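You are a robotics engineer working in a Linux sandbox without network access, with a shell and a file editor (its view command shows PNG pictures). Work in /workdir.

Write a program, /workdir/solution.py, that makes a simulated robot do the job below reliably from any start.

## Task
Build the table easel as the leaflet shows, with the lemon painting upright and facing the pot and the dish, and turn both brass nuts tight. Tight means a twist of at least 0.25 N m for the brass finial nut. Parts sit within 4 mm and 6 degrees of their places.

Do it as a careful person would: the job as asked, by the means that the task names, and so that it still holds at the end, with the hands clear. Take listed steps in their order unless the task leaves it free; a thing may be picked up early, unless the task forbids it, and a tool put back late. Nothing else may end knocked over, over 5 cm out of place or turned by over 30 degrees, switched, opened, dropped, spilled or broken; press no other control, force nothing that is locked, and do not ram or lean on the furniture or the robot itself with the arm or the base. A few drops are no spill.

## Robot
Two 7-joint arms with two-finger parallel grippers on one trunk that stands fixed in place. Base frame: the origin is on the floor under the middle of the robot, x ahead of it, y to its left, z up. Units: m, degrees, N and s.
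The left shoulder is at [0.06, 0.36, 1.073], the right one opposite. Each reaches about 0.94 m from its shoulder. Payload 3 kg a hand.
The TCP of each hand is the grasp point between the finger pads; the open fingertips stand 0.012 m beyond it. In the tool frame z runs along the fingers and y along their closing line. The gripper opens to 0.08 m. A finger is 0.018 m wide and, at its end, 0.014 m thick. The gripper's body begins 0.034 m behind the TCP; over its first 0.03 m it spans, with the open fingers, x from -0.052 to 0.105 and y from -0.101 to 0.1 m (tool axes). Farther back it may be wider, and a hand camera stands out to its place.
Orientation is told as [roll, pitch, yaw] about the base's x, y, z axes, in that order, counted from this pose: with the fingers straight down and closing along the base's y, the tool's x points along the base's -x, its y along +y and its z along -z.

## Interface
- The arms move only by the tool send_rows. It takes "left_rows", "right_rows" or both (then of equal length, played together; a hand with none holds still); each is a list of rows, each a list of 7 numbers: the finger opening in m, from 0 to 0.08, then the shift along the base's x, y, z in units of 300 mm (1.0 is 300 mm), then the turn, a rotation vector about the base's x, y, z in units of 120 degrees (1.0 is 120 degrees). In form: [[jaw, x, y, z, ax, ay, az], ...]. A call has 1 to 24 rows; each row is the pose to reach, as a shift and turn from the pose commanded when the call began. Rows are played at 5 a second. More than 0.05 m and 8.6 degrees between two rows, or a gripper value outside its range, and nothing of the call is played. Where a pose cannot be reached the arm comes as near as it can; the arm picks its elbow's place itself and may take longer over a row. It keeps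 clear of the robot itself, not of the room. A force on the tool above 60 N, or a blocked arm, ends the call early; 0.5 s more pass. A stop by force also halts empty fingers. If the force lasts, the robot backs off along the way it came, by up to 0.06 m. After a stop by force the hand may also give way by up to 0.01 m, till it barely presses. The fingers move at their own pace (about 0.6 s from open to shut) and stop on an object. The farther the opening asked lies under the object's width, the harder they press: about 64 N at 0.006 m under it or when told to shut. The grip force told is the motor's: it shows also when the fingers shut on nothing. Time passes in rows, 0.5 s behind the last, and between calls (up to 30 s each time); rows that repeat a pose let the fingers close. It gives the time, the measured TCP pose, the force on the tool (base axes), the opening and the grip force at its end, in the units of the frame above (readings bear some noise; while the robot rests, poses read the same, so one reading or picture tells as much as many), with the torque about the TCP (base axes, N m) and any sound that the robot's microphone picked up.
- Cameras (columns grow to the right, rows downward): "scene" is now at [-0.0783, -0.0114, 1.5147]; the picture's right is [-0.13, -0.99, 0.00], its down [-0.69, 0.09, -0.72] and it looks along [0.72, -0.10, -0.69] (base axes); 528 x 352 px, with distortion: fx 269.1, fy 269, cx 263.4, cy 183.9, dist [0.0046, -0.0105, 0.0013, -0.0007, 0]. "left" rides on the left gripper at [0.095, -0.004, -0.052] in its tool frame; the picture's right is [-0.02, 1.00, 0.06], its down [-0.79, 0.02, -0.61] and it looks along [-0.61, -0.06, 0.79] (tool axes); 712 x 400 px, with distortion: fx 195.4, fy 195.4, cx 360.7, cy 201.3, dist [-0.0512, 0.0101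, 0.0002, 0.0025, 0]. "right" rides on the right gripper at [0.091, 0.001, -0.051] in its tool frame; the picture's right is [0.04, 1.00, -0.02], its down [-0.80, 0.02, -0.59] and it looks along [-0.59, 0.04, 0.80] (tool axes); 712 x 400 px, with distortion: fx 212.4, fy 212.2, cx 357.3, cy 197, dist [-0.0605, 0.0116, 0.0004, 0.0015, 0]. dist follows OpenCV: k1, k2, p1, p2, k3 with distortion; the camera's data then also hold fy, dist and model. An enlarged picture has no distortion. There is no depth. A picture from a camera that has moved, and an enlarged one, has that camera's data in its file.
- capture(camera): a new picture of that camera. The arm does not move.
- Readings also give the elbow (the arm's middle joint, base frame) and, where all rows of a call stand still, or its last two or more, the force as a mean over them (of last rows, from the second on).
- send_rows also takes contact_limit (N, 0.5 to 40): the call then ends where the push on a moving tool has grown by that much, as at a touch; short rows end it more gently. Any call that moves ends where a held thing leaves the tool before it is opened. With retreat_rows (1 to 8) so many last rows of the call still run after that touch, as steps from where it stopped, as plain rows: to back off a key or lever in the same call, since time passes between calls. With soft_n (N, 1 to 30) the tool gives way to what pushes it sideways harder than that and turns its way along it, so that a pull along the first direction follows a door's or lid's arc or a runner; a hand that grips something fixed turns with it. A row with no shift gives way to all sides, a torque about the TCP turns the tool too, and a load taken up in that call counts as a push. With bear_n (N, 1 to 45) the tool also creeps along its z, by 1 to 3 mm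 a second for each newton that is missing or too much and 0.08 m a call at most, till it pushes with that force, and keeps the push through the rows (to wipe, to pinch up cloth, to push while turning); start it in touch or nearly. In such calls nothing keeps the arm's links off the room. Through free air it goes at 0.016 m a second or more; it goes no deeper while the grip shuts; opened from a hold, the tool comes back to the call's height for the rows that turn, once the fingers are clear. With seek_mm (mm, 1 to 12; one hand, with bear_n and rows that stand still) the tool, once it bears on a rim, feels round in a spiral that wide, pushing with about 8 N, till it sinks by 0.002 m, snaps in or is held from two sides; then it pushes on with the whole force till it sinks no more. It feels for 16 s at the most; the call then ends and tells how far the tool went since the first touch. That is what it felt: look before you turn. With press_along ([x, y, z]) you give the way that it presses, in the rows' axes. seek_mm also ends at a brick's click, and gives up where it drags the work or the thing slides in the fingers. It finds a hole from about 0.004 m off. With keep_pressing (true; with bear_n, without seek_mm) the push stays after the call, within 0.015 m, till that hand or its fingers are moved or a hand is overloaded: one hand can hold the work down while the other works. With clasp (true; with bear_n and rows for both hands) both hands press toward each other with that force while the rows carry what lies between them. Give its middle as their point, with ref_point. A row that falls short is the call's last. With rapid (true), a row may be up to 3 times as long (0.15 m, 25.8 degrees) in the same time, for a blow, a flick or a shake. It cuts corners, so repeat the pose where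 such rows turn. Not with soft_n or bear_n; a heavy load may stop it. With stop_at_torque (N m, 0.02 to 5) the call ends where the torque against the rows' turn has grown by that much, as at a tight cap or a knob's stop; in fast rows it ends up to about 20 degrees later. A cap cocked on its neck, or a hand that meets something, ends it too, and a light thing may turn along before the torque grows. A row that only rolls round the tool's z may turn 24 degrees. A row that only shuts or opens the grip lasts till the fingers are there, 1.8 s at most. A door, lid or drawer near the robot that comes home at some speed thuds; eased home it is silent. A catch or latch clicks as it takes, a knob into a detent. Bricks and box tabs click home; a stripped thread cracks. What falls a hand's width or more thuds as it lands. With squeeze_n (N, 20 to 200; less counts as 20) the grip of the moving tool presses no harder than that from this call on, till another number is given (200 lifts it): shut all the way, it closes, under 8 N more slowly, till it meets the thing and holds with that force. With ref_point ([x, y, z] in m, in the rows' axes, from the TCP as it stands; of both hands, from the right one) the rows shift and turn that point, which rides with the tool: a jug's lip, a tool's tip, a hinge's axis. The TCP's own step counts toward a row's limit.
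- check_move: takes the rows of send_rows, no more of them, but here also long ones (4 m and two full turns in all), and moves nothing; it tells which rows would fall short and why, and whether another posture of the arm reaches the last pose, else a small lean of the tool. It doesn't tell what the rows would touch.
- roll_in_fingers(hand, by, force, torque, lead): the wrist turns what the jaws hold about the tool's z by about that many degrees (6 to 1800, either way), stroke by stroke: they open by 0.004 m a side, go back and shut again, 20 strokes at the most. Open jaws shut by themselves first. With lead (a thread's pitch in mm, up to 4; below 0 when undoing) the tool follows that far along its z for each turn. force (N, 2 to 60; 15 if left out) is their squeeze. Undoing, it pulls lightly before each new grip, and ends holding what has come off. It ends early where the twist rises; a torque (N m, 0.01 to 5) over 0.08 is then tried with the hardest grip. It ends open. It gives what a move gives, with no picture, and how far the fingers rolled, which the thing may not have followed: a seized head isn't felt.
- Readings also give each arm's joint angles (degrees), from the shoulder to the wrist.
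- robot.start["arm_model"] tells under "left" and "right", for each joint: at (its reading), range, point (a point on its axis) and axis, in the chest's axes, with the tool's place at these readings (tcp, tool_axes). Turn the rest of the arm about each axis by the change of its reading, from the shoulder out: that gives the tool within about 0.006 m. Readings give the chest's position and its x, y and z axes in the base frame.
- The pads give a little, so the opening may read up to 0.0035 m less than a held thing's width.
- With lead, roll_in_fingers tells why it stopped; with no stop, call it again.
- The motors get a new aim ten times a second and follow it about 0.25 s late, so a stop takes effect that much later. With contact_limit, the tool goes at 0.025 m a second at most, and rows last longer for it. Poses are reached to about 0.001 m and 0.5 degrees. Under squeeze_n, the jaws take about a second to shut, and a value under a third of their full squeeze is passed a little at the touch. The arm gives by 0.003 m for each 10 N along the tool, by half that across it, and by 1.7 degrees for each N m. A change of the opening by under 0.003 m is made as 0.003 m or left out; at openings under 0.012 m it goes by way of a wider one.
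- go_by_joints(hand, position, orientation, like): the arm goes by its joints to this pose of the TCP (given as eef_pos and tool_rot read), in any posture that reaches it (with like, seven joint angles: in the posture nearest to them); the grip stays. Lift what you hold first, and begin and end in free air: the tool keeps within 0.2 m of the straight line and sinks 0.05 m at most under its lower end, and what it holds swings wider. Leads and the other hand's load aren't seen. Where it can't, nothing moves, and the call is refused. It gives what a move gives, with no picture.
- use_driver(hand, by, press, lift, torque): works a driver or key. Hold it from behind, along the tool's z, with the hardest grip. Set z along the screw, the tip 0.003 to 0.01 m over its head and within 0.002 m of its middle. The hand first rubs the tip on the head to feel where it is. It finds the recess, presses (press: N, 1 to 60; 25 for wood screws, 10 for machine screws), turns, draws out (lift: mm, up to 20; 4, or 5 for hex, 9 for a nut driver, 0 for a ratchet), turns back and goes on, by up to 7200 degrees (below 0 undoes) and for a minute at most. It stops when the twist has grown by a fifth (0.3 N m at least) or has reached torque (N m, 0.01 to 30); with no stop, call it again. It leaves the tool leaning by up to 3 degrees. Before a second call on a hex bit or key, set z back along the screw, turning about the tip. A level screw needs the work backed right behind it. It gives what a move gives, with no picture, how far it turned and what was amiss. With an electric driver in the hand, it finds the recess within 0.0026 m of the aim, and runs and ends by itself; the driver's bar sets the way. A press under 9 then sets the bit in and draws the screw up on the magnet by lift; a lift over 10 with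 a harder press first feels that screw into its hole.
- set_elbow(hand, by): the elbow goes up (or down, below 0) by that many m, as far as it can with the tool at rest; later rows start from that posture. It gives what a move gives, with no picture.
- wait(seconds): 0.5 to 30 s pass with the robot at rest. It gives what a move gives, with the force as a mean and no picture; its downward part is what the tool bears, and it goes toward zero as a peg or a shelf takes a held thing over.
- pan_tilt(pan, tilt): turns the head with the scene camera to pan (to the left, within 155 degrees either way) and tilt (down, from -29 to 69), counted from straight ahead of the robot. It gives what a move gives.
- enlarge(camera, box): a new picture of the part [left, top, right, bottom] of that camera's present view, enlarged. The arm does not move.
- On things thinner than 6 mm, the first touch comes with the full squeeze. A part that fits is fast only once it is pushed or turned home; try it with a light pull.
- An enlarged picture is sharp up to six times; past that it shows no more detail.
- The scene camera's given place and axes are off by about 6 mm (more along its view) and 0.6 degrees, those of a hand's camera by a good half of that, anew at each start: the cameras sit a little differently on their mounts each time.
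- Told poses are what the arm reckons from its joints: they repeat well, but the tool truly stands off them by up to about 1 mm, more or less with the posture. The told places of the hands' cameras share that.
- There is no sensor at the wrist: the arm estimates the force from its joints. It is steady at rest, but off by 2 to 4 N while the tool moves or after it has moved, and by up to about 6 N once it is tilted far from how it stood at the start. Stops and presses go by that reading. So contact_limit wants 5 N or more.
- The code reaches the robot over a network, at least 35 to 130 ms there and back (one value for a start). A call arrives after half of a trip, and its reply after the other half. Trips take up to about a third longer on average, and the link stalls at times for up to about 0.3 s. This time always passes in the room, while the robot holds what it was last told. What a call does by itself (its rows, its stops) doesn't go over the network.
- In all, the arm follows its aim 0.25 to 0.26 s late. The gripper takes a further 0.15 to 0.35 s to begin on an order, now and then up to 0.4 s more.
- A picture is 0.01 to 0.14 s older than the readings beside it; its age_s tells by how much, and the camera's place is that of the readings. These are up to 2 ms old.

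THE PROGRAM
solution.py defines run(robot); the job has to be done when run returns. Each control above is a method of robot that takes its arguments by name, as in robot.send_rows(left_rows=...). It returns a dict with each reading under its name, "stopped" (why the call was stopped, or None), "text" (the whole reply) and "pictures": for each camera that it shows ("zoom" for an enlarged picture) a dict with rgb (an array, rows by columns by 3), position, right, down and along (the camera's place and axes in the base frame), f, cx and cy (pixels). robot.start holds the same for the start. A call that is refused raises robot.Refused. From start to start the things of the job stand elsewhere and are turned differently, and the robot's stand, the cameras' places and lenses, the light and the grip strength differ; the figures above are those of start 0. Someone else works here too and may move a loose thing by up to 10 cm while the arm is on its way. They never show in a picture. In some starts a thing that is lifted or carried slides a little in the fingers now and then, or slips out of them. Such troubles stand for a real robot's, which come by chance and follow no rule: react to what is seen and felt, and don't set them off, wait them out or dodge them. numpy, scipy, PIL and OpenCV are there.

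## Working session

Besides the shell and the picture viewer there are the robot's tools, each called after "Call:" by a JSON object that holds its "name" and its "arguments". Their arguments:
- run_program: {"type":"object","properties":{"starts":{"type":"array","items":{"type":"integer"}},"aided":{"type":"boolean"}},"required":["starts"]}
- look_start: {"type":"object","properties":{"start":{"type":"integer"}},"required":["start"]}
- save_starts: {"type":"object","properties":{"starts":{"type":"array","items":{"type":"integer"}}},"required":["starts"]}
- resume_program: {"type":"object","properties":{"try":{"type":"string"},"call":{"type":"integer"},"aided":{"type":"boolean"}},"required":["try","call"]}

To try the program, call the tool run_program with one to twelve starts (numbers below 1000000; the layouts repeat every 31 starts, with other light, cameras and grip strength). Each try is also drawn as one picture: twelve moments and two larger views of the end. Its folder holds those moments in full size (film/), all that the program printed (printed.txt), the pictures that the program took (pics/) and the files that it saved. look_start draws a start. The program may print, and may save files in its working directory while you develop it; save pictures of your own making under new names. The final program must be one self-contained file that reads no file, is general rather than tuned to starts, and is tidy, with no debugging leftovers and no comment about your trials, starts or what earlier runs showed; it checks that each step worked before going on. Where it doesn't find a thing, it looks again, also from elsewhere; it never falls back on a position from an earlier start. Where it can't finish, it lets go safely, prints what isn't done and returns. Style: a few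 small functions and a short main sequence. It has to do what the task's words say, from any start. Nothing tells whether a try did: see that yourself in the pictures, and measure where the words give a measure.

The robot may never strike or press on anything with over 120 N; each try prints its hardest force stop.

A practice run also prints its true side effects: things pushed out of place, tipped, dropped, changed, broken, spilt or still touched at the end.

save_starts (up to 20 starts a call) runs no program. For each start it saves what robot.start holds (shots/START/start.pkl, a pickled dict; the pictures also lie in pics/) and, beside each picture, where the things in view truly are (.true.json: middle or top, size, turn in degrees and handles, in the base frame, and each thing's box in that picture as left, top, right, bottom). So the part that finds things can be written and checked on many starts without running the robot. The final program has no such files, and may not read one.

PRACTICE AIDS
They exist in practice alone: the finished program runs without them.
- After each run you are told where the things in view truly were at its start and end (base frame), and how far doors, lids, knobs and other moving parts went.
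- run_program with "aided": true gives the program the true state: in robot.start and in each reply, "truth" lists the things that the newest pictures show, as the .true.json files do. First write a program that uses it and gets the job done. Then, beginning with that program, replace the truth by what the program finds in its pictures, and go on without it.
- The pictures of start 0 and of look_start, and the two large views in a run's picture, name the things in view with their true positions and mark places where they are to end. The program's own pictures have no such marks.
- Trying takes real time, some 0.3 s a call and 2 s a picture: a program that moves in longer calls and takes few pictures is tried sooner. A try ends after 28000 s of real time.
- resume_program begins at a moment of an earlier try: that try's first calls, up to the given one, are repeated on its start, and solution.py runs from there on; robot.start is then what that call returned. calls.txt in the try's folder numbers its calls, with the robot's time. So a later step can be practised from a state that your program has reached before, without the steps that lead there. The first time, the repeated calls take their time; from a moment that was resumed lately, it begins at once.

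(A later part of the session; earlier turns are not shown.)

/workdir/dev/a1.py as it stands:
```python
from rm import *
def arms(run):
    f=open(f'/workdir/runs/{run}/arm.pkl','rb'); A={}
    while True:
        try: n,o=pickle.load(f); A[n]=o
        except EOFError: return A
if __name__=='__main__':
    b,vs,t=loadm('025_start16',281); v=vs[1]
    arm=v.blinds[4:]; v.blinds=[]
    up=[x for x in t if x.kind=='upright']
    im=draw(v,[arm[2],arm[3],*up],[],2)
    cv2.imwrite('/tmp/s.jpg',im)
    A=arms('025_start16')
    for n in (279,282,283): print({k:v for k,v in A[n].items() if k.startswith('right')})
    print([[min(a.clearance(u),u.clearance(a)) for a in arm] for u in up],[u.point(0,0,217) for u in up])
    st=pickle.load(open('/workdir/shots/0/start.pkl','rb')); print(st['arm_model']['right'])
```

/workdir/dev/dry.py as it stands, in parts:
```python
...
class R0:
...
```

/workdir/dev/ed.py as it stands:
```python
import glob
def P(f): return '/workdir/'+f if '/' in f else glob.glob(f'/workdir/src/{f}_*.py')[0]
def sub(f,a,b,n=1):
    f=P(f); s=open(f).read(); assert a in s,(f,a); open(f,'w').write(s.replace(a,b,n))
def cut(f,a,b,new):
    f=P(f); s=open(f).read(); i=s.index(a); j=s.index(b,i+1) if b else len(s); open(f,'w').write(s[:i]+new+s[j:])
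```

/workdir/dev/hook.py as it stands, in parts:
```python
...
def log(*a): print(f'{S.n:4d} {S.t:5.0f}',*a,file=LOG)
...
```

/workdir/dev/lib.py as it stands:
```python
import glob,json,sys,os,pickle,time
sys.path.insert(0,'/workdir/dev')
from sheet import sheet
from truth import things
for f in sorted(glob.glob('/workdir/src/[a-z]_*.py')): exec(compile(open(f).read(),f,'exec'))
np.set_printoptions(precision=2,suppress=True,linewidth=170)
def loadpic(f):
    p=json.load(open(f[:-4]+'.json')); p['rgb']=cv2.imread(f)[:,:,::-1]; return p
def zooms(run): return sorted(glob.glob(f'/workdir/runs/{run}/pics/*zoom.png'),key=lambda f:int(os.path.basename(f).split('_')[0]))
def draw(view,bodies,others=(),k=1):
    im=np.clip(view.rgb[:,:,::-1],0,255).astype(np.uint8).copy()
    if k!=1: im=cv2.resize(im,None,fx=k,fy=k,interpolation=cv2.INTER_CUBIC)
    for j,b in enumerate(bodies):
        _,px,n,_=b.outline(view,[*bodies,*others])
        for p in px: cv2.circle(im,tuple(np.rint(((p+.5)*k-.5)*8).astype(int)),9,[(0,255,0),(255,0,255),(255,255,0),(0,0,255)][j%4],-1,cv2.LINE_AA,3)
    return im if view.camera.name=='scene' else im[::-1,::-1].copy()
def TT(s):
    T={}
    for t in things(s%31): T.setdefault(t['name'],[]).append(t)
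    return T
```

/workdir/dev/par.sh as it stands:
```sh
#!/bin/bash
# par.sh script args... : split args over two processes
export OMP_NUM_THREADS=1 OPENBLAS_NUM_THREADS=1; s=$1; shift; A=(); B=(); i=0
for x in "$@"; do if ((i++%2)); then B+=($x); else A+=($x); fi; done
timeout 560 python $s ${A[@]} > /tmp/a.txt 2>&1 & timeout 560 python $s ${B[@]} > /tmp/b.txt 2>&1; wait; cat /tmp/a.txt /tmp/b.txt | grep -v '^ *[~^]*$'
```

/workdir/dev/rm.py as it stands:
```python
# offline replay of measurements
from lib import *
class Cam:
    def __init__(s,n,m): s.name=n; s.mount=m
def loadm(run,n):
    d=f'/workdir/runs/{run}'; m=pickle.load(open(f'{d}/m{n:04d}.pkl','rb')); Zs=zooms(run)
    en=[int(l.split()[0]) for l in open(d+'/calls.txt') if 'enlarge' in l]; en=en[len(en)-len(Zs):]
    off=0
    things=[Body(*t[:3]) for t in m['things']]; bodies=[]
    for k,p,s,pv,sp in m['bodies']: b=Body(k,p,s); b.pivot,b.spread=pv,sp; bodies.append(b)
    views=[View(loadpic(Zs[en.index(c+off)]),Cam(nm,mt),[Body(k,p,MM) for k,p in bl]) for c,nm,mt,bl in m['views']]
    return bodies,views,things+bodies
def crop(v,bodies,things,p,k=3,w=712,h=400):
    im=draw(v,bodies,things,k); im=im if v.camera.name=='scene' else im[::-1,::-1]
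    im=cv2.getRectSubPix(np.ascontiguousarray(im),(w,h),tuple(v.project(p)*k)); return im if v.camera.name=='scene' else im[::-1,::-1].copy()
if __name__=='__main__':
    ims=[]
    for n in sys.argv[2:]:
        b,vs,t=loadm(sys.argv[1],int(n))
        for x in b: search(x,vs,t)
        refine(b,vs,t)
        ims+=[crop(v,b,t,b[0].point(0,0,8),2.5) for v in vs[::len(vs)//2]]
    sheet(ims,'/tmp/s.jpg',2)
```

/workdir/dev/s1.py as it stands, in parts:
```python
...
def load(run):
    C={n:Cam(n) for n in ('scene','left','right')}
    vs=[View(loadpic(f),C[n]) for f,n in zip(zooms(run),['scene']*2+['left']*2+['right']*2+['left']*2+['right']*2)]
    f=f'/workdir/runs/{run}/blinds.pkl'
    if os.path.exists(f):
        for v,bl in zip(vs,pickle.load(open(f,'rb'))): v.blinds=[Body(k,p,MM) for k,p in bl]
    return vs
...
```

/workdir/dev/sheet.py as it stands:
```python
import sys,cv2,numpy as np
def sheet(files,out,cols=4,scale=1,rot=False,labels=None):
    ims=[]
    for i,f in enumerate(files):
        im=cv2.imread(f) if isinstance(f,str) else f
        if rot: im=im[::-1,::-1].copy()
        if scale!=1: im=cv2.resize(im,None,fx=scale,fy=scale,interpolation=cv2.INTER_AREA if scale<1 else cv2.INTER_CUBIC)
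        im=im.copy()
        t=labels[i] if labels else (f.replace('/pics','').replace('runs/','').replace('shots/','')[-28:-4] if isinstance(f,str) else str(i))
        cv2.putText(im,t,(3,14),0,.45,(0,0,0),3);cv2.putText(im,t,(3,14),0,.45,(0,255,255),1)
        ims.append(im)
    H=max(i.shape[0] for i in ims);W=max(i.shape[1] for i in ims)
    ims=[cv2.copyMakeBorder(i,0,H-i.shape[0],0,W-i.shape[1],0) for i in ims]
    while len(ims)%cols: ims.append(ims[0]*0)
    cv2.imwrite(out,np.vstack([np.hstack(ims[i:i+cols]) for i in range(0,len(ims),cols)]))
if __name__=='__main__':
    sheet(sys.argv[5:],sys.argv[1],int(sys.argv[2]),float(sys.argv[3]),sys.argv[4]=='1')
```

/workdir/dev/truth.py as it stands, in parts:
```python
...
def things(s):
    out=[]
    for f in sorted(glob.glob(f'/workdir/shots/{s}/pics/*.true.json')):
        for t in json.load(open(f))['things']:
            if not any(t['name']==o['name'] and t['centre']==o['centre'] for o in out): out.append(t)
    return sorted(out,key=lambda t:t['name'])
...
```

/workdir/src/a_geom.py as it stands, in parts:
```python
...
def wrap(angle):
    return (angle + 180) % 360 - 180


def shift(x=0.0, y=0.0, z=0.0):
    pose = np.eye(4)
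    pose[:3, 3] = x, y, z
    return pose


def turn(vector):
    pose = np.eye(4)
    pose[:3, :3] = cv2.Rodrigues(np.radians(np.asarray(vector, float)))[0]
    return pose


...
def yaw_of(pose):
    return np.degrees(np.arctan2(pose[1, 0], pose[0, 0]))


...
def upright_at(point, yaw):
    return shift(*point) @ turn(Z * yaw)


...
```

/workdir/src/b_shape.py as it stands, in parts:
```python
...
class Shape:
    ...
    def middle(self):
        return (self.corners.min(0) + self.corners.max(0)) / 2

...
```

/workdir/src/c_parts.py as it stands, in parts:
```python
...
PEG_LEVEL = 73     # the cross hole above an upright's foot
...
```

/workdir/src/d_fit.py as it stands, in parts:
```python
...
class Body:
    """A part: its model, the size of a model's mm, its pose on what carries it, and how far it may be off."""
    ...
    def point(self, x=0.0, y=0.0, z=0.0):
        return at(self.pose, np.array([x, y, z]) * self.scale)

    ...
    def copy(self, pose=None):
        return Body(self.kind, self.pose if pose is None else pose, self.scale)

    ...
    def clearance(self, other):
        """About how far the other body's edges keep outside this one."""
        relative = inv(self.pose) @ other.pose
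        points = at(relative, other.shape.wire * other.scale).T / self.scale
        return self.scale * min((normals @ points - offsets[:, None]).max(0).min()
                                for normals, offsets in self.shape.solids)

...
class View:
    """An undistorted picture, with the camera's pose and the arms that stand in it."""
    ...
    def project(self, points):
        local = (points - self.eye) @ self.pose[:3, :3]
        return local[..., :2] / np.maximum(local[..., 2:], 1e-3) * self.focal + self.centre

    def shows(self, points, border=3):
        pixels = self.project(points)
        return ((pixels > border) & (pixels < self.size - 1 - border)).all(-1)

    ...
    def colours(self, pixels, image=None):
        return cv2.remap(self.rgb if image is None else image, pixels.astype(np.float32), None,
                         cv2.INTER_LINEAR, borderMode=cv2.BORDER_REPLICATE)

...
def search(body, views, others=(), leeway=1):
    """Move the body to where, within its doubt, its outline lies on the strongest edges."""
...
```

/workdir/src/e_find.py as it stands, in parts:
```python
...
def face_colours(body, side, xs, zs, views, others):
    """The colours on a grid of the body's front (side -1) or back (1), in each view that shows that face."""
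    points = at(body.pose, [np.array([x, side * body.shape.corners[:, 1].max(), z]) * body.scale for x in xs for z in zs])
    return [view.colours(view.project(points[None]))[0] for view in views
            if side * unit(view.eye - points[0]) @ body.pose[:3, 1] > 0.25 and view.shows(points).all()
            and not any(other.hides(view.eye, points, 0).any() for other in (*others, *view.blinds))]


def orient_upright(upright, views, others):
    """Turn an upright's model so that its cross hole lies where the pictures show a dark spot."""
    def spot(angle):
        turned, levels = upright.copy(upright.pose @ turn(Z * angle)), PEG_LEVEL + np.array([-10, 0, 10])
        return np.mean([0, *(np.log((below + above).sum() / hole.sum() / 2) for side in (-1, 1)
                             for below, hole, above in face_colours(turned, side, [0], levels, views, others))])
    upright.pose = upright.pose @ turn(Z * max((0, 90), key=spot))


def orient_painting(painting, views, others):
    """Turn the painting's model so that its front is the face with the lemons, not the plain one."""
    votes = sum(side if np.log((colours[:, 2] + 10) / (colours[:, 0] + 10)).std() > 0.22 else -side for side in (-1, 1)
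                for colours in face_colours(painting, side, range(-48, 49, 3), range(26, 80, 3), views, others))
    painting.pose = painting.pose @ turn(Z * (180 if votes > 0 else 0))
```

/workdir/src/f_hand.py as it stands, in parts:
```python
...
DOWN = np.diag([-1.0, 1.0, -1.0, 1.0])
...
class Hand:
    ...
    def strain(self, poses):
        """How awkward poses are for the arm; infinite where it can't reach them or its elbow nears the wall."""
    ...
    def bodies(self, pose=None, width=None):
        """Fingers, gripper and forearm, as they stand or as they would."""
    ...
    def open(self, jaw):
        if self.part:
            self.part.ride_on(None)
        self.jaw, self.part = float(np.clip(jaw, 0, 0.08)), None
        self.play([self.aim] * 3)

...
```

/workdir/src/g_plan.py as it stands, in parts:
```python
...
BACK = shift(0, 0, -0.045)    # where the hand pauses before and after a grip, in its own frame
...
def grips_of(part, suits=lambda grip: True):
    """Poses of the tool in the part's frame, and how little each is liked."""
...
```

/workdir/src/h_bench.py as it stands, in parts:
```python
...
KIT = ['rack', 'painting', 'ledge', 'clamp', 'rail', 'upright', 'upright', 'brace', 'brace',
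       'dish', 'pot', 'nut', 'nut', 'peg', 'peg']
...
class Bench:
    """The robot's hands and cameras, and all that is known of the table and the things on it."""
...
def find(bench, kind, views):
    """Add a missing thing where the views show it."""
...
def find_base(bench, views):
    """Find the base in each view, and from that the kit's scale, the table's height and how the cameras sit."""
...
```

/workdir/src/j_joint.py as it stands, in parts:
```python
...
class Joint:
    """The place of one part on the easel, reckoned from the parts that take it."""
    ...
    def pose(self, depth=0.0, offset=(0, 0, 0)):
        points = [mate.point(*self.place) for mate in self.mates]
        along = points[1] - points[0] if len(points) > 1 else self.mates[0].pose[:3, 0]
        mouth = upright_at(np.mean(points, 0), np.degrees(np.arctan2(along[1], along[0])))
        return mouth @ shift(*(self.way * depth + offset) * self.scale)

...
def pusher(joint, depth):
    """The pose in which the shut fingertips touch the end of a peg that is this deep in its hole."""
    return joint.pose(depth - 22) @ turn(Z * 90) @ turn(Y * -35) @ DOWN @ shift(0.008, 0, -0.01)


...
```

```bash
cd /workdir/dev && cat > o1.py <<'E'
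from rm import *
def survey_views(run):
    s=pickle.load(open(f'/workdir/runs/{run}/state02.pkl','rb')); T=[Body(*t[:3]) for t in s['things']]
    C=[Cam(n,m) for n,m in zip(('scene','left','right'),s['mounts'])]
    return T,[View(loadpic(f),C[i]) for f,i in zip(zooms(run),(0,0,1,1,2,2,1,1,2,2))]
if __name__=='__main__':
  ims=[]
  for run in sys.argv[1:]:
    T,vs=survey_views(run); U=[b for b in T if b.kind=='upright']
    for u in U:
        for a in (0,90):
            t=u.copy(u.pose@turn(Z*a))
            print(run,round(yaw_of(t.pose)),[(i,round(float(np.log((b+c).sum()/h.sum()/2)),2)) for i,v in enumerate(vs) for sd in(-1,1) for b,h,c in face_colours(t,sd,[0],PEG_LEVEL+np.array([-10,0,10]),[v],[x for x in T if x is not u])])
    p=(U[0].point(0,0,90)+U[1].point(0,0,90))/2
    for v in vs:
        if v.shows(p): ims.append(cv2.resize(cv2.getRectSubPix(v.rgb[:,:,::-1].clip(0,255).astype(np.uint8),(110,110),tuple(v.project(p))),None,fx=3,fy=3))
  sheet(ims,'/tmp/s.jpg',4)
E
python o1.py 036_start125
```

```text
036_start125 19 [(1, 0.01), (3, 0.01), (7, -0.0)]
036_start125 109 [(1, 0.14), (4, -0.06), (5, -0.1), (9, -0.05)]
036_start125 -163 [(1, -0.0), (3, -0.01)]
036_start125 -73 [(1, 0.01), (4, -0.04), (5, -0.1), (9, 0.04)]
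```

View /tmp/s.jpg

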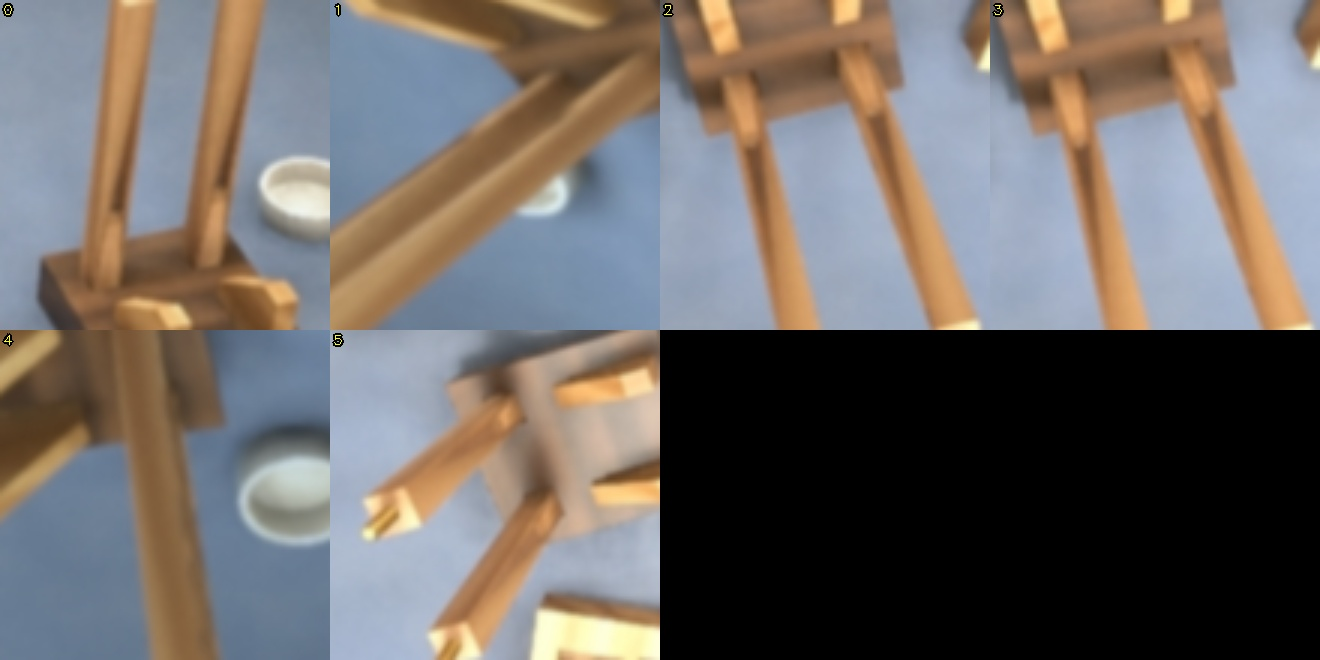

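```bash
cd /workdir/dev && cat > o2.py <<'E'
from s1 import load
from o1 import *
D=[]
for run in sys.argv[1:]:
    if os.path.exists(f'/tmp/o_{run}.pkl'): continue
    if run[:3] in('011','013'):
        vs=load(run); B=Bench.__new__(Bench); B.things,B.missing,B.fitted,B.level,B.scale=[],list(KIT),{},.74,.965e-3
        B.head=vs[0].camera; find_base(B,vs)
        for k in ('rack','painting','upright','upright','brace','brace'): find(B,k,vs)
        T=B.things
    else: T,vs=survey_views(run)
    for v in vs: v.camera=None; v.rgb=v.rgb.astype(np.float16)
    pickle.dump(([(b.kind,b.pose,b.scale) for b in T],[v.__dict__ for v in vs]),open(f'/tmp/o_{run}.pkl','wb'))
E
./par.sh o2.py $(cd ../runs; ls -d 011_* 013_* 036_*) | tail -3
cat > o3.py <<'E'
from o1 import *
def sc(t,vs,others):
    r=[]
    for sd in (-1,1):
        for c in face_colours(t,sd,(-6,0,6),PEG_LEVEL+np.arange(-8,9),vs,others):
            l,m,rr=np.log(c.sum(1)+30).reshape(3,-1); d=m-(l+rr)/2
            r.append([abs(m[4:]-m[:-4]).max(),abs(d[4:]-d[:-4]).max()])
    return np.array(r or [[0,0]])
for f in sorted(glob.glob('/tmp/o_*.pkl')):
    T,V=pickle.load(open(f,'rb')); T=[Body(*t) for t in T]; vs=[]
    for d in V: v=View.__new__(View); v.__dict__=d; v.rgb=v.rgb.astype(np.float32); vs.append(v)
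    s=int(f.split('start')[1][:-4]); out=[]
    for u in [b for b in T if b.kind=='upright']:
        t=min(TT(s)['easel upright'],key=lambda t:np.linalg.norm(u.middle()-t['centre']))
        if abs(wrap(2*(t['yaw']-yaw_of(u.pose))))>90: u.pose=u.pose@turn(Z*90)
        a,b=[sc(u.copy(u.pose@turn(Z*k)),vs,[x for x in T if x is not u]) for k in (0,90)]
        out+=[f'{x*100:3.0f}/{y*100:<3.0f}' for x,y in zip(a.mean(0),b.mean(0))]
    print(s,*out,end=' || ' if s%2 else '\n')
E
python o3.py
```

```text
100  44/2    43/2    51/3    48/2  
101  45/2    45/2    65/2    63/3   || 102  57/3    58/4    49/2    49/4  
103  61/3    60/3    62/3    61/3   || 104  71/3    71/3    58/5    56/4  
93  64/3    60/4    68/3    64/4   || 94  23/2    25/2    26/4    30/3  
95  54/3    53/2    55/2    53/2   || 96  33/3    34/2    41/3    42/3  
97  43/2    44/2    43/3    43/1   || 98  53/4    55/2    35/3    33/3  
99  53/2    54/3    55/3    56/3   || 105  31/3    32/2    48/3    47/3   || 106  55/1    53/1    51/2    49/2  
107  62/2    62/2    69/3    70/3   || 108  59/5    58/3    56/3    54/6  
109  79/3    76/2    51/4    50/4   || 110  50/2    53/2    55/4    57/4  
111  42/3    43/2    53/5    51/3   || 112  50/2    49/2    50/3    50/3  
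113  43/3    43/3    47/6    46/4   || 114  66/4    62/3    64/5    62/4  
124  64/3    63/3    62/3    61/4  
125  26/1    29/1    25/3    27/2   || 126  44/2    43/2    46/3    45/2  
127  29/2    32/2    31/3    30/3   || 128  33/2    33/1    34/2    33/2  
129  35/3    37/2    40/2    43/3   || 130  37/2    37/2    38/2    37/3  
131  50/3    47/2    48/3    47/3   || 
```

```bash
cd /workdir/dev && python - <<'E'
from ed import *
cut('e','def orient_upright','def orient_painting','''def orient_upright(upright, views, others):
    """Turn an upright's model so that its cross hole lies where the pictures show a break in the grain."""
    def roughness(angle):
        turned, levels = upright.copy(upright.pose @ turn(Z * angle)), PEG_LEVEL + np.arange(-8, 9)
        lines = [np.log(colours.sum(1) + 30) for side in (-1, 1) for colours in face_colours(turned, side, [0], levels, views, others)]
        return np.mean([abs(line[4:] - line[:-4]).max() for line in lines] or [0.12])

    upright.pose = upright.pose @ turn(Z * max((0, 90), key=roughness))


''')
E
cat > lg.sh <<'E'
#!/bin/bash
# lg.sh run from to [width]
awk -v a=$2 -v b=$3 '$1>=a && $1<=b' /workdir/runs/$1/log.txt | sed -E 's/ +/ /g; s/-0\. /0 /g; s/0\. /0 /g; s/\[ /[/g; s/ \]/]/g; s/^ ?([0-9]+) [0-9]+/\1/' | cut -c1-${4:-150}
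E
chmod +x lg.sh; ./lg.sh 036_start124 243 278; echo;  ./lg.sh 036_start124 326 329; echo; ./lg.sh 036_start124 358 398 | grep -v 'meas | upr\|feel left'; echo; ./lg.sh 036_start128 382 397; ./lg.sh 036_start131 313 330;  ./lg.sh 036_start131 345 356
```

```text
248 meas | peg [2.8 -3.7 -4.2 0.2 0.2 0] a81,55T[-1.2 -3.3 0.1]t1
252 meas | peg [-0.2 -0.6 -0.5 0.2 0.3 0] a83,45T[-2.3 -3.9 -0.1]t0 | bas [-0.6 -0.4 1. 0 0 -0.2] a92,39T[-1.4 -0.5 2.]t0
252 meas | upr [0 0 0 0 0 -0.] a100,72T[-0.5 -1.2 2.5]t0
254 feel left False short [-0.3 -0.2 0.4] F [-1.3, 0.6, 1.4]
255 grip left upright 14.9/14.9 [-0.4 0.2 185.6] [-192.7 2. 9.5 0] 47.7
258 meas | peg [-0.1 0 0.8 0 0 0] a0,60T[-1.4 -2.9 -0.3]t0 | bas [-0.3 0.1 -1.3 0 0 0.1] a76,97T[-1.8 -0.4 -0.3]t0
258 meas | upr [0.1 0 -0.1 0.2 0.4 0] a84,94T[-2.1 -0.6 -0.9]t1
261 line [0 -0.4 0.2] [0.3 -0.2 0.1]
262 > send_rows the right tool went since the first touch: [0.0019, -0.0022, -0.0027]
263 feel right False short [4.7 -2.6 0] F [-21.9, 3.8, 2.4]
264 advance peg from [1.2 3. -3.5 -0.2 0.7 0] to 17 got 11.7
270 feel right False short [-3.5 1.7 -0.1] F [0.6, 2.8, 0.4]
278 !! TROUBLE the peg is not where it should be ['fit', 'sits', 'sight', 'measure']
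278 meas | peg [-5.6 -1.4 -1.2 -1. -0.7 -1.] a29,26T[24.8 -6.6 39.5]t90 | bas [-0.6 0.3 -1.6 0 0 -0.2] a79,98T[-2.4 -0.2 -0.6]t0
278 !! TROUBLE the peg does not sit in its place ['<module>', 'run', 'attempt', 'fit']
278 free_hands

329 meas | peg [0.6 -1.4 0.8 -0.2 -0.2 0.3] a27,39T[37.3 -8.2 42.3]t90 | bas [-2.6 0.8 -1.5 0 0 0] a86,98T[-2. -0.4 -0.5]t0
329 meas | upr [0 0.1 0 0 0 0] a67,100T[-0.8 -0.6 -0.1]t0
329 SITS peg [2.1 8. 2. 0.3 -0.1 0.3]
329 == 9 fit peg 1 real 820 cpu 40

363 line [0.7 0.1 0.5] [0.8 0 -0.1] [1. -0.5 -0.1] [0.4 -0.1 -0.2] [0.4 0.2 -0.1]
364 > send_rows right hand out of reach, approached as far as the arm can: row 3 (row 3: the arm would meet the robot's body; short by 0.0 m and 0.0 d
365 feel right False short [3. -0.3 0] F [-7.4, 7.1, 1.7]
366 > send_rows right hand out of reach, approached as far as the arm can: row 1 (row 1: the arm would meet the other arm; short by 0.003 m and 1.0 de
366 advance peg from [0.9 10.9 -0.7 -0.6 -4.8 0.2] to 17 got 14.0
368 > send_rows right hand out of reach, approached as far as the arm can: row 2 (row 2: the arm would meet the other arm; short by 0.009 m and 0.0 de
368 !! TROUBLE right hand: out of reach ['push_home', 'let_go', 'move', 'follow']
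368 free_hands
381 review took 7 new [] missing []
384 feel right False short [0.6 0.9 -0.2] F [0.9, 1.6, -1.3]
385 grip right upright 14.9/14.9 [0.6 -0.2 185.8] [167.5 1.2 4.5 0] 48.0
398 meas | peg [-7.4 0.8 1.5 -3.5 4.2 2.9] a76,0T[-1.3 3. 2.4]t8 | bas [6.1 -2.2 0.3 0 0 -0.9] a100,91T[-0.6 -0.2 1.3]t0
398 SITS peg [-3. -12.4 0.4 -3.4 -4.3 3.9]
398 !! TROUBLE the peg does not sit in its place ['<module>', 'run', 'attempt', 'fit']
398 free_hands

382 feel right False short [2.4 -1.1 0.8] F [-18.1, 4.4, 5.9]
383 advance peg from [1.2 8.2 0.8 -0.7 -1.2 0.1] to 17 got 14.3
389 feel right True short [19.5 -4.4 3.] F [-2.9, 1.0, -1.0]
397 meas | peg [-1.3 1.1 -0.9 -1.1 0.1 -1.1] a35,58T[4.7 -0.4 -0.9]t3 | bas [3.2 -0.4 -0.9 0 0 -0.5] a88,97T[-0.4 0.4 -1.]t0
397 meas | upr [-0.1 0.1 0 0 0 0.1] a79,70T[-1. 1.2 -1.1]t0
397 SITS peg [-0.2 -4. -0.3 0.2 -1.1 -1.5]
397 !! TROUBLE the peg does not sit in its place ['<module>', 'run', 'attempt', 'fit']
397 free_hands
313 line [0.2 -0.9 0.2] [0.2 0.7 0.1] [0.1 0 0.3]
314 > send_rows the left tool went since the first touch: [0.009, -0.0017, -0.0003] | stopped in row 3 (left hand): it sank and bears again, or is hel
315 feel left False short [2.7 -0.3 -0.1] F [-5.8, 3.5, 0.6]
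316 advance peg from [-0.1 13.1 -0.7 -0.8 -0.7 -0.2] to 17 got 14.1
322 feel left False short [8.3 -0.3 2.3] F [-20.7, 5.4, -2.3]
330 meas | peg [0.7 -0.7 -0.7 -0.3 -0.4 0.1] a78,15T[-3.9 1.2 2.2]t0 | bas [3.5 -0.7 0.3 0 0 -0.4] a97,94T[-0.7 -0.8 0.7]t0
330 meas | upr [0.2 -0.1 0 0 0 -0.1] a85,91T[-0.4 0.1 0.1]t0
330 SITS peg [-0.2 -3.3 0.1 0.5 -0.2 -0.1]
330 !! TROUBLE the peg does not sit in its place ['<module>', 'run', 'attempt', 'fit']
330 free_hands
347 feel right False short [10.4 -5.9 4.] F [-27.9, 5.8, -1.7]
355 meas | peg [2.6 0 1.3 -0.8 0.4 0.8] a58,83T[2.2 0 1.6]t2 | bas [3.9 -1.6 1.2 0 0 0.6] a89,95T[0.2 0 1.7]t0
355 meas | upr [0.1 0.1 0 0 0 0] a86,85T[-0.3 0.5 1.1]t0
355 SITS peg [0.3 2. -0.4 -0.3 -0.9 0.1]
355 == 9 fit peg 1 real 790 cpu 60
356 > send_rows the left forearm leant on something, up to 62 N | stopped in row 24 (left hand): the arm was blocked (forearm on something outside)
356 !! TROUBLE left hand: stopped in row 24 (left hand): the arm was blocked (forearm on something outside); the commanded pose is now the measured on
356 free_hands
```

```bash
cd /workdir/dev && grep -h -A2 'first touch' ../runs/036_*/log.txt | grep -v feel | sed -E 's/ +/ /g; s/.*first touch://; s/stopped in row 3//' | cut -c1-150 | grep -v '^--' | paste - - ; python sheet.py /tmp/s.jpg 1 0.9 0 ../runs/036_start124/m0248.jpg ../runs/036_start124/m0252.jpg ../runs/036_start124/m0258.jpg; ./lg.sh 036_start124 238 243
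```

```text
 [0.0019, -0.0022, -0.0027]	 264 518 advance peg from [ 1.2 3. -3.5 -0.2 0.7 0. ] to 17 got 11.7
 [0.0079, -0.0016, -0.0003]	 366 748 > send_rows right hand out of reach, approached as far as the arm can: row 1 (row 1: the arm would meet the other arm; short by 0.003 m and 1
 [0.0005, -0.0004, -0.0036]	 290 552 advance peg from [-0.2 1.5 -3.4 -0.3 0.8 -0.3] to 17 got 6.5
 [-0.0001, -0.001, -0.0035]	 299 580 advance peg from [ 0.5 6.3 -3.7 -0.2 -0.7 0.4] to 17 got 7.3
 [0.0017, -0.001, 0.0001]	 283 495 advance peg from [ 0.5 17.7 0.2 1.6 -1.1 0.5] to 18.858546198381433 got 18.8
 [0.0191, -0.0051, 0.0001] |  (right hand): it sank and bears again, or is held from two sides	 346 615 advance peg from [-0.1 22.4 0.3 0.4 -0.4 0.4] to 23.861467183386225 got 23.9
 [0.0066, -0.0014, 0.0] |  (right hand): it sank and bears again, or is held from two sides	 311 604 advance peg from [ 0.2 13.1 -0.3 -0.8 -0.6 -0.3] to 17 got 14.3
 [0.0084, -0.0016, 0.0016] |  (right hand): it sank and bears again, or is held from two sides	 370 722 advance peg from [-0.5 9.4 0.8 -0.8 -0. 0.3] to 17 got 13.3
 [0.0072, -0.0037, 0.001]	 383 621 advance peg from [ 1.2 8.2 0.8 -0.7 -1.2 0.1] to 17 got 14.3
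 [0.0035, -0.0013, -0.0004] |  (right hand): it sank and bears again, or is held from two sides	 470 808 > send_rows right hand out of reach, approached as far as the arm can: row 3 (row 3: the arm would meet the other arm; short by 0.005 m and 0
 [0.009, -0.0025, 0.0008]	 291 562 advance peg from [-1.1 13.3 0.8 -0.8 -0.3 0.7] to 17 got 14.5
 [0.002, -0.0003, -0.0001] |  (right hand): the arm was blocked (arm near the other arm)	 447 900 > send_rows right hand out of reach, approached as far as the arm can: row 3 (row 3: the arm would meet the other arm; short by 0.005 m and 0
 [0.0022, -0.0002, -0.0003] |  (left hand): the arm was blocked (arm near the other arm)	 451 910 > send_rows right hand out of reach, approached as far as the arm can: row 2 (row 2: the arm would meet the other arm; short by 0.003 m and 0
 [0.0069, -0.0007, -0.0025] |  (right hand): it sank and bears again, or is held from two sides	 463 925 advance peg from [-0.8 5.7 -2. -0.8 -0.4 0.2] to 17 got 13.4
 [0.009, -0.0017, -0.0003] |  (left hand): it sank and bears again, or is held from two sides	 316 583 advance peg from [-0.1 13.1 -0.7 -0.8 -0.7 -0.2] to 17 got 14.1
239 meas | peg [-0.8 2.8 0 0 0 -0.1] a94T[-2.5 3. 1.9]t0
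241 feel right False short [-0.9 0.9 0.6] F [0.9, -0.2, 1.7]
242 grip right peg 17.4/18.4 [-0.5 -13.8 11.9] [-63.9 -31.3 -15.4 0] 47.9
```

View /tmp/s.jpg

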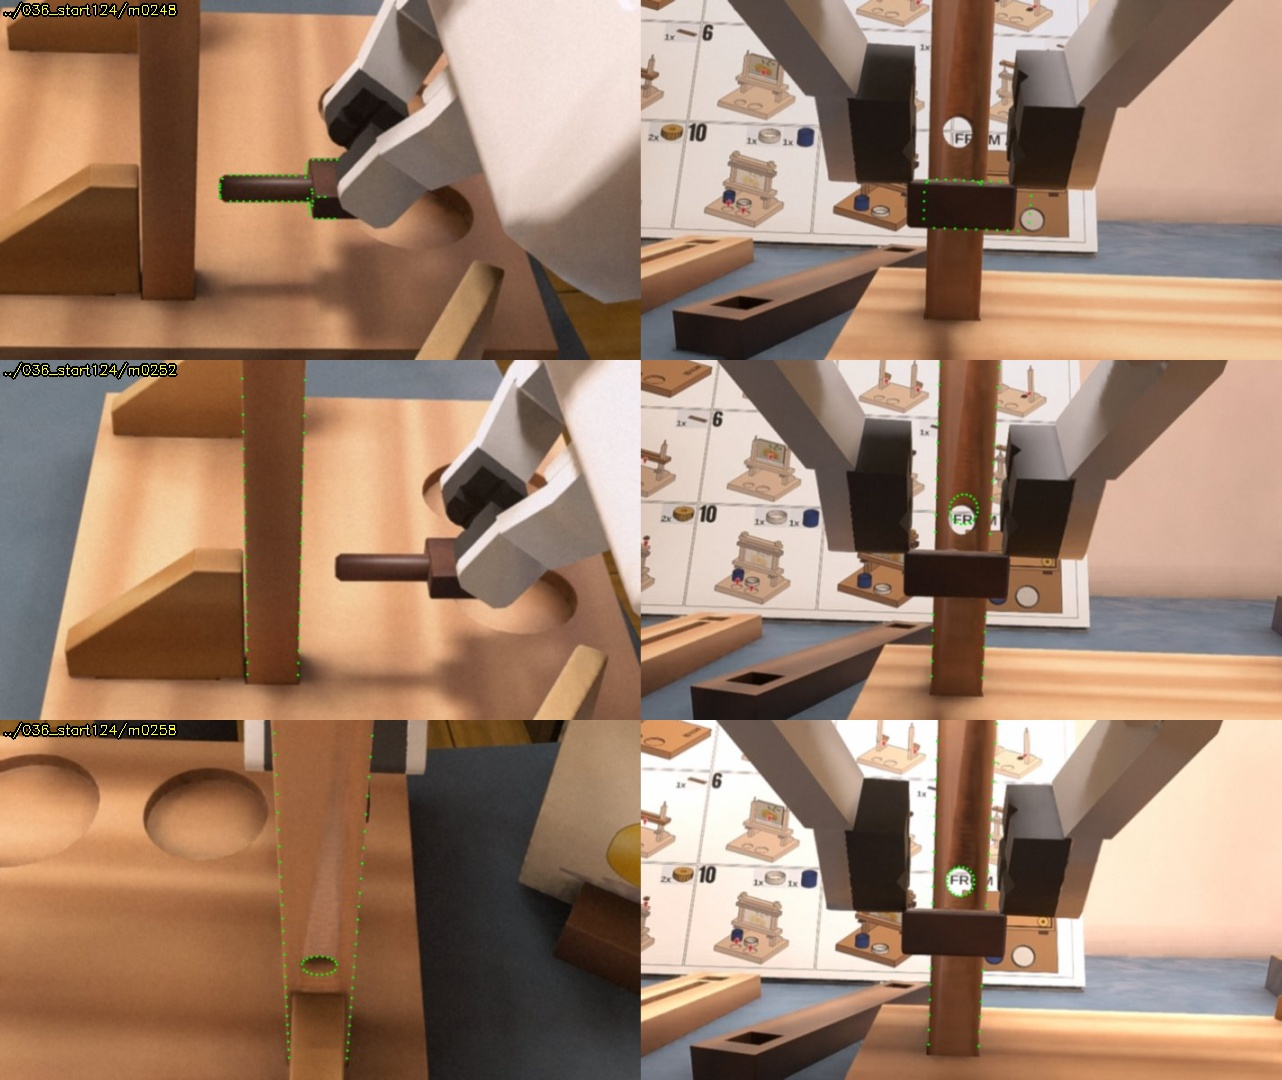

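```bash
cd /workdir/dev && cat > g1.py <<'E'
from dry import *
b=Bench(R0(st)); b.level=.74
for x,y in ((.64,-.06),(.64,-.02),(.62,.05),(.68,-.02)):
  for yaw in (-119,-111,-103,-95,-87,-79):
    base=Body('base',upright_at([x,y,.765],yaw),b.scale); b.things=[base]; b.fitted={}
    for s in (-1,1):
        j=Joint(b,'upright',s); u=Body('upright',j.pose(21),b.scale); b.things.append(u); b.fitted['upright',s]=u
    out=[]
    G=grips_of(u)[0]
    for s in (-1,1):
        j=Joint(b,'peg',s); u=j.mates[0]
        for h in b.hands:
            P=[pusher(j,j.depth),pusher(j,j.depth)@turn(Y*-5)@shift(-.006,0,0)]
            P[1]=j.pose(17)@shift(0,-.015,.012)@turn(Z*90)@turn(Y*-30)@DOWN
            arm=[q for p in P for q in h.bodies(p)]
            gaps=[(min(min(a.clearance(c),c.clearance(a)) for a in h.other.bodies(u.pose@g,.07)[2:] for c in arm[2:4]+arm[6:]),float(h.other.strain(u.pose@g))) for g in G if h.other.strain(u.pose@g)<3]
            gp=max(gaps); out.append(f'{h.name[0]}{s:+d}: {gp[0]*1e3:3.0f} s{max(h.strain(np.array(P+[pusher(j,0)@BACK]))):.1f}')
    print(x,y,yaw,' | '.join(out))
E
python g1.py
```

```text
0.64 -0.06 -119 l-1:  21 s2.0 | r-1:   7 s1.6 | l+1:  41 s1.7 | r+1:   8 s1.6
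0.64 -0.06 -111 l-1:  21 s2.0 | r-1:  11 s1.5 | l+1:  41 s1.5 | r+1:   3 s1.6
0.64 -0.06 -103 l-1:  21 s1.8 | r-1:  15 s1.5 | l+1:  35 s1.5 | r+1:   3 s1.8
0.64 -0.06 -95 l-1:  15 s1.7 | r-1:  15 s1.5 | l+1:  31 s1.6 | r+1:   3 s2.0
0.64 -0.06 -87 l-1:  15 s1.5 | r-1:  21 s1.5 | l+1:  31 s1.7 | r+1:  -2 s2.4
0.64 -0.06 -79 l-1:  21 s1.5 | r-1:  24 s1.8 | l+1:  24 s2.0 | r+1:  -2 s2.6
0.64 -0.02 -119 l-1:  15 s2.1 | r-1:  11 s1.8 | l+1:  41 s1.9 | r+1:  11 s1.6
0.64 -0.02 -111 l-1:  11 s2.2 | r-1:  15 s1.6 | l+1:  41 s1.7 | r+1:  11 s1.5
0.64 -0.02 -103 l-1:  11 s2.1 | r-1:  21 s1.5 | l+1:  35 s1.5 | r+1:   8 s1.6
0.64 -0.02 -95 l-1:  11 s1.9 | r-1:  21 s1.5 | l+1:  31 s1.5 | r+1:   8 s1.8
0.64 -0.02 -87 l-1:  11 s1.6 | r-1:  24 s1.5 | l+1:  24 s1.5 | r+1:   8 s2.1
0.64 -0.02 -79 l-1:  11 s1.5 | r-1:  31 s1.6 | l+1:  21 s1.6 | r+1:   8 s2.3
0.62 0.05 -119 l-1:   8 s2.6 | r-1:  15 s2.8 | l+1:  47 s2.6 | r+1:  21 s1.6
0.62 0.05 -111 l-1:   8 s2.8 | r-1:  24 s2.4 | l+1:  41 s2.3 | r+1:  21 s1.6
0.62 0.05 -103 l-1:   8 s2.8 | r-1:  31 s2.0 | l+1:  35 s1.9 | r+1:  21 s1.5
0.62 0.05 -95 l-1:   8 s2.5 | r-1:  31 s1.7 | l+1:  31 s1.6 | r+1:  21 s1.6
0.62 0.05 -87 l-1:   8 s2.2 | r-1:  35 s1.6 | l+1:  24 s1.5 | r+1:  21 s1.7
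0.62 0.05 -79 l-1:   8 s1.9 | r-1:  41 s1.5 | l+1:  21 s1.5 | r+1:  21 s2.0
0.68 -0.02 -119 l-1:   3 s1.8 | r-1:   7 s1.8 | l+1:  35 s1.7 | r+1:   3 s1.6
0.68 -0.02 -111 l-1:   3 s1.9 | r-1:   8 s1.6 | l+1:  31 s1.6 | r+1:   3 s1.5
0.68 -0.02 -103 l-1:   3 s1.8 | r-1:  11 s1.5 | l+1:  24 s1.5 | r+1:  -2 s1.5
0.68 -0.02 -95 l-1:   3 s1.7 | r-1:  11 s1.5 | l+1:  21 s1.5 | r+1:  -2 s1.6
0.68 -0.02 -87 l-1:   3 s1.5 | r-1:  15 s1.5 | l+1:  15 s1.5 | r+1:  -2 s1.8
0.68 -0.02 -79 l-1:   8 s1.5 | r-1:  21 s1.5 | l+1:  15 s1.7 | r+1:  -7 s2.0
```

```bash
cd /workdir/dev && cat > st.py <<'E'
import re,sys,glob,numpy as np,collections
np.set_printoptions(precision=1,suppress=True,linewidth=200)
V=lambda s:np.array(s.split(),float)
D=collections.defaultdict(list); N=collections.defaultdict(list); P=collections.defaultdict(list); G=collections.defaultdict(list)
for f in sorted(f for a in sys.argv[1:] for f in glob.glob(f'/workdir/runs/{a}_*/log.txt')):
    L=open(f).read().split('\n'); n=0
    for i,l in enumerate(L):
        if ' == ' in l: n=0
        m=re.search(r'advance (\w+).* got (\S+)',l)
        if m: n+=1; got=float(m[2])
        m=re.search(r'SITS (\w+) \[(.*)\]',l)
        if m:
            p=next(x for x in L[i-1::-1] if '| '+m[1][:3] in x and '| bas' in x); a=V(re.search(r'\] a([\d,]+)',p)[1].replace(',',' '))
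            D[m[1]].append([*V(m[2]),a.max()])
            if n: N[m[1]].append(n); G[m[1]].append(got)
            n=0
        m=re.search(r'grip (\w+) (\w+)',l)
        if m and 'meas' in L[i-2] and 'T[' in L[i-2] and m[2]!='upright': P[f.split('/')[3][-4:]+m[1][0]].append(V(re.search(r'T\[(.*?)\]',L[i-2])[1]))
for k,v in D.items():
    v=np.array(v); print(f'{k[:5]:5}',np.median(v[:,:3],0),'max',abs(v[:,:6]).max(0),'a',np.sort(v[:,6])[:4].astype(int),'got',np.percentile(G[k],[0,50,100]),'n',''.join(f'{x}' if x<10 else f'({x})' for x in N[k]))
print('pick err',*[f'{k}:{np.median(np.linalg.norm(np.array(v)[:,:2],axis=1)):.1f}' for k,v in P.items()])
E
python st.py 036; ./lg.sh 036_start126 545 573 | grep -v 'line\|feel\|upr'; ./lg.sh 036_start127 550 568| grep -v 'line\|feel\|upr'; grep 'roll_in\|TIGHT\|SITS nut' -B0 ../runs/036_start130/log.txt | cut -c1-150; grep -B2 'SITS nut' ../runs/036_start130/log.txt | grep -o 'bas.*'
```

```text
uprig [0.  0.1 0.9] max [0.5 1.7 1.8 0.2 0.2 0.7] a [86 93 96 99] got [20.1 20.4 20.8] n 11111111(14)11111
brace [-0.2  0.2  0.2] max [0.4 1.5 0.8 1.5 0.5 0.6] a [83 89 92 93] got [8.7 9.2 9.5] n 11111111111112
peg   [-0.1  0.2 -0.4] max [ 3.  12.4  2.2  3.4  4.6  3.9] a [39 58 69 76] got [ 8.4 14.1 23.9] n 11111111171
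ledge [-0.6 -0.6  0.6] max [0.7 0.8 1.  1.4 0.6 0.5] a [ 95 100 100 100] got [118.3 118.8 120. ] n 222(12)
paint [-0.6  0.9 -0.4] max [1.5 1.8 4.7 0.8 0.8 0.3] a [100 100 100 100] got [10.2 10.6 11. ] n 2111
clamp [ 0.1 -0.1 -0.5] max [2.1 0.4 1.9 0.6 0.2 0.4] a [ 98 100 100 100] got [30.9 31.1 31.3] n 1111
rail  [0.3 0.2 0.9] max [0.8 0.2 1.4 0.7 0.1 0.3] a [98 98 98 99] got [22.4 22.7 23.3] n 1111
nut   [ 0.4  0.6 -0.4] max [0.5 0.9 0.8 0.8 0.3 6.4] a [90 91 94] got [2.5 3.1 3.2] n 222
dish  [ 0.   0.5 -0.9] max [0.  0.5 0.9 0.3 0.1 0.3] a [97] got [4.4 4.4 4.4] n 1
pot   [ 0.4 -0.4 -0.4] max [0.4 0.4 0.4 0.1 0.1 0.3] a [84] got [4.6 4.6 4.6] n 1
pick err t124r:1.0 t124l:0.7 t125r:1.0 t125l:0.3 t126r:1.5 t126l:0.6 t127r:0.9 t127l:1.2 t128r:2.2 t128l:1.2 t129r:2.0 t129l:1.2 t130l:1.1 t130r:1.3 t131r:1.4 t131l:0.8
545 grip right nut 20.5/22.1 [-0.6 0.7 13.8] [46.1 0.6 -0.1 0] 48.4
571 TIGHT 0.5 109
573 !! TROUBLE the base is not where it should be ['fit', 'sits', 'sight', 'measure']
573 meas | nut [-0.8 1.3 -1. -1. -0.3 -0.1] a90,78T[1. -1.5 -0.4]t0 | bas [1.4 -1.7 0.4 0 0 0] a16,8T[36.5 -79.9 0.8]t0
573 !! TROUBLE the nut does not sit in its place ['<module>', 'run', 'attempt', 'fit']
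573 free_hands
551 meas | nut [0 -0.3 0.4 -0.1 -0.1 -0.2] a80,62T[0.4 0 0.7]t0 | bas [-0.1 -0.8 0.6 0 0 0.1] a83,72T[0.1 -1.1 1.1]t0
558 advance nut from [-0.2 4.3 2.6 0.1 -0.2 0] to 10 got 0.8
561 advance nut from [0.1 -0.1 2.2 -0.1 0.3 0] to 10 got 4.7
563 > roll_in_fingers fingers rolled: 1090.0 | strokes: 7
564 > roll_in_fingers fingers rolled: 801.0 | strokes: 9
565 > roll_in_fingers fingers rolled: 232.0 | strokes: 4 | stopped: the grip shut on nothing
568 !! TROUBLE the fingers missed the nut ['fit', 'screw_tight', 'tighten', 'shut_on']
568 grip left nut 0.0/22.0 [0.2 -0.6 12.5] [-43.8 0.4 0 0] 44.9
568 free_hands
 763  1453    > roll_in_fingers fingers rolled: 1030.0 | strokes: 7
 764  1515    > roll_in_fingers fingers rolled: 890.0 | strokes: 6
 765  1577    > roll_in_fingers fingers rolled: 449.0 | strokes: 7 | stopped: it turns too hard, or the strokes slip, at about 0.37 N m
--
 794  1616  TIGHT 0.53 109
--
 796  1616  SITS nut [ 0.5  0.9 -0.4  0.8 -0.3 -0.2]
--
 837  1753    > roll_in_fingers fingers rolled: 1030.0 | strokes: 7
 838  1815    > roll_in_fingers fingers rolled: 890.0 | strokes: 6
 839  1875    > roll_in_fingers fingers rolled: 403.0 | strokes: 7 | stopped: it turns too hard, or the strokes slip, at about 0.50 N m
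--
 868  1916  TIGHT 0.45 110
--
 870  1916  SITS nut [ 0.4  0.3  0.2  0.4 -0.3  0.3]
bas [ 0.5 -0.7 -0.2  0.   0.  -0.2] a72,85T[ 1.5 -1.1 -0.5]t0
bas [ 1.7  0.   0.6  0.   0.  -0.4] a69,81T[2.8 0.3 0.3]t0
```

```bash
cd /workdir/dev && python -c "
from a1 import *
for r,ns in (('036_start130',range(766,795)),('036_start130',range(840,869)),('036_start126',range(543,572)),('033_start8',range(541,554))):
    A=arms(r); print(r,A[ns[5]]['right_grasp_force'],*[round(A[n]['right_torque'][2]*100) for n in ns if n in A],'|',*[round(A[n]['right_width']*1e4) for n in ns[2::4] if n in A])
print(A[550].keys())
"; ./lg.sh 036_start128 50 185 | grep 'meas\|advance\|grip' | sed 's/advance upright from//; s/to 27//' | head -30
```

```text
036_start130 35.0 17 -8 -7 -8 33 29 44 34 34 8 14 21 21 53 41 42 42 30 16 9 31 53 41 45 20 33 21 8 -6 | 214 214 218 218 218 218 218
036_start130 35.0 9 -4 -11 -3 11 36 29 16 29 38 12 15 29 39 34 40 28 35 24 7 16 45 37 45 20 17 14 9 5 | 218 214 218 218 218 218 218
036_start126 47.6 12 23 21 21 56 58 53 67 55 68 68 55 89 55 50 62 63 69 52 71 55 44 53 61 61 58 32 17 -9 | 205 205 205 205 205 205 205
033_start8 63.8 -11 -2 -4 -1 37 35 41 40 54 57 1 -4 -9 | 225 225 225
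dict_keys(['left_eef_pos', 'left_tool_rot', 'left_ft_force', 'left_mean force', 'left_torque', 'left_width', 'left_grasp_force', 'left_joint angles', 'left_elbow', 'right_eef_pos', 'right_tool_rot', 'right_ft_force', 'right_mean force', 'right_torque', 'right_width', 'right_grasp_force', 'right_joint angles', 'right_elbow', "right joints allow a turn about the tool's z of"])
56 meas | bas [1.3 -0.6 0 0 0 0.1] a100T[1. -0.7 -0.2]t0
59 grip left base 15.6/16.4 [-4.6 -59.4 9.1] [11.1 -0.2 0.3 0] 35.9
73 meas | upr [-0.6 1.9 0 0.5 -0.1 1.2] a89T[-1.4 2.6 -0.5]t0
76 grip right upright 15.4/15.3 [0.5 -0.3 186.5] [76.7 0.2 0.1 0] 35.7
81 meas | upr [-2.7 -1.8 -21.5 -0.4 0.7 -0.4] a51,92T[-1.8 1.2 4.8]t1
87 meas | upr [-1.2 0.5 -3.2 0.2 0.1 -0.2] a68,57,78,60T[-2. 1. 1.6]t0 | bas [-1.8 1.1 0.6 0 0 0] a90,0,96,96T[-2. 1.9 0.4]t0
92  [0.1 0.3 2.3 0.1 0.1 0.1]  got -0.7
99  [0.3 1. 2.4 0.1 0 0.1]  got -1.2
102  [0 -0.7 2.3 0.1 0 -0.4]  got -1.0
109 meas | upr [-1.5 -1. -0.7 -0.7 0.6 -0.4] a59,71,85,86T[-1.4 2.5 0.2]t1 | bas [0.3 -0.1 0 0 0 -0.1] a96,0,95,95T[-1.7 1.8 -0.2]t0
116  [0.5 0.7 2.6 0.3 0 0.1]  got -0.9
123  [0.6 1.1 2.9 0.3 0 -0.4]  got -0.8
130  [0.3 -0.6 2. -0.1 -0.2 0.2]  got -0.5
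137 meas | upr [-3. -2.3 0.7 -0.7 0.9 -0.2] a64,85,64,71T[-1.1 2.2 1.]t1 | bas [-0.2 0.1 0.2 0 0 0] a86,0,95,94T[-1.9 1.9 0]t0
140  [0.9 0.8 2.2 -0.1 0.2 -0.2]  got -1.2
147  [-1.3 -1.2 1.9 -0.1 0.2 -0.2]  got -1.0
154  [1.8 -0.8 2.3 0 -0.2 -0.2]  got -0.8
161 meas | upr [-3.6 -2.4 0 -0.8 1. -0.1] a51,68,64,71T[-1.2 2.9 1.2]t1 | bas [-0.2 0.1 0.5 0 0 0] a88,0,95,94T[-2.1 2.1 0.3]t0
167  [-0.8 0.8 1.8 0.1 0.1 0.1]  got -0.7
173 meas | upr [-2.6 -2.6 -0.4 -0.5 0.2 -0.2] a58,62T[-3. 1.7 1.5]t0
183 meas | upr [-5.6 -3.9 0 -0.1 -0.2 -0.8] a66T[-7.3 -2.7 -0.1]t0
```

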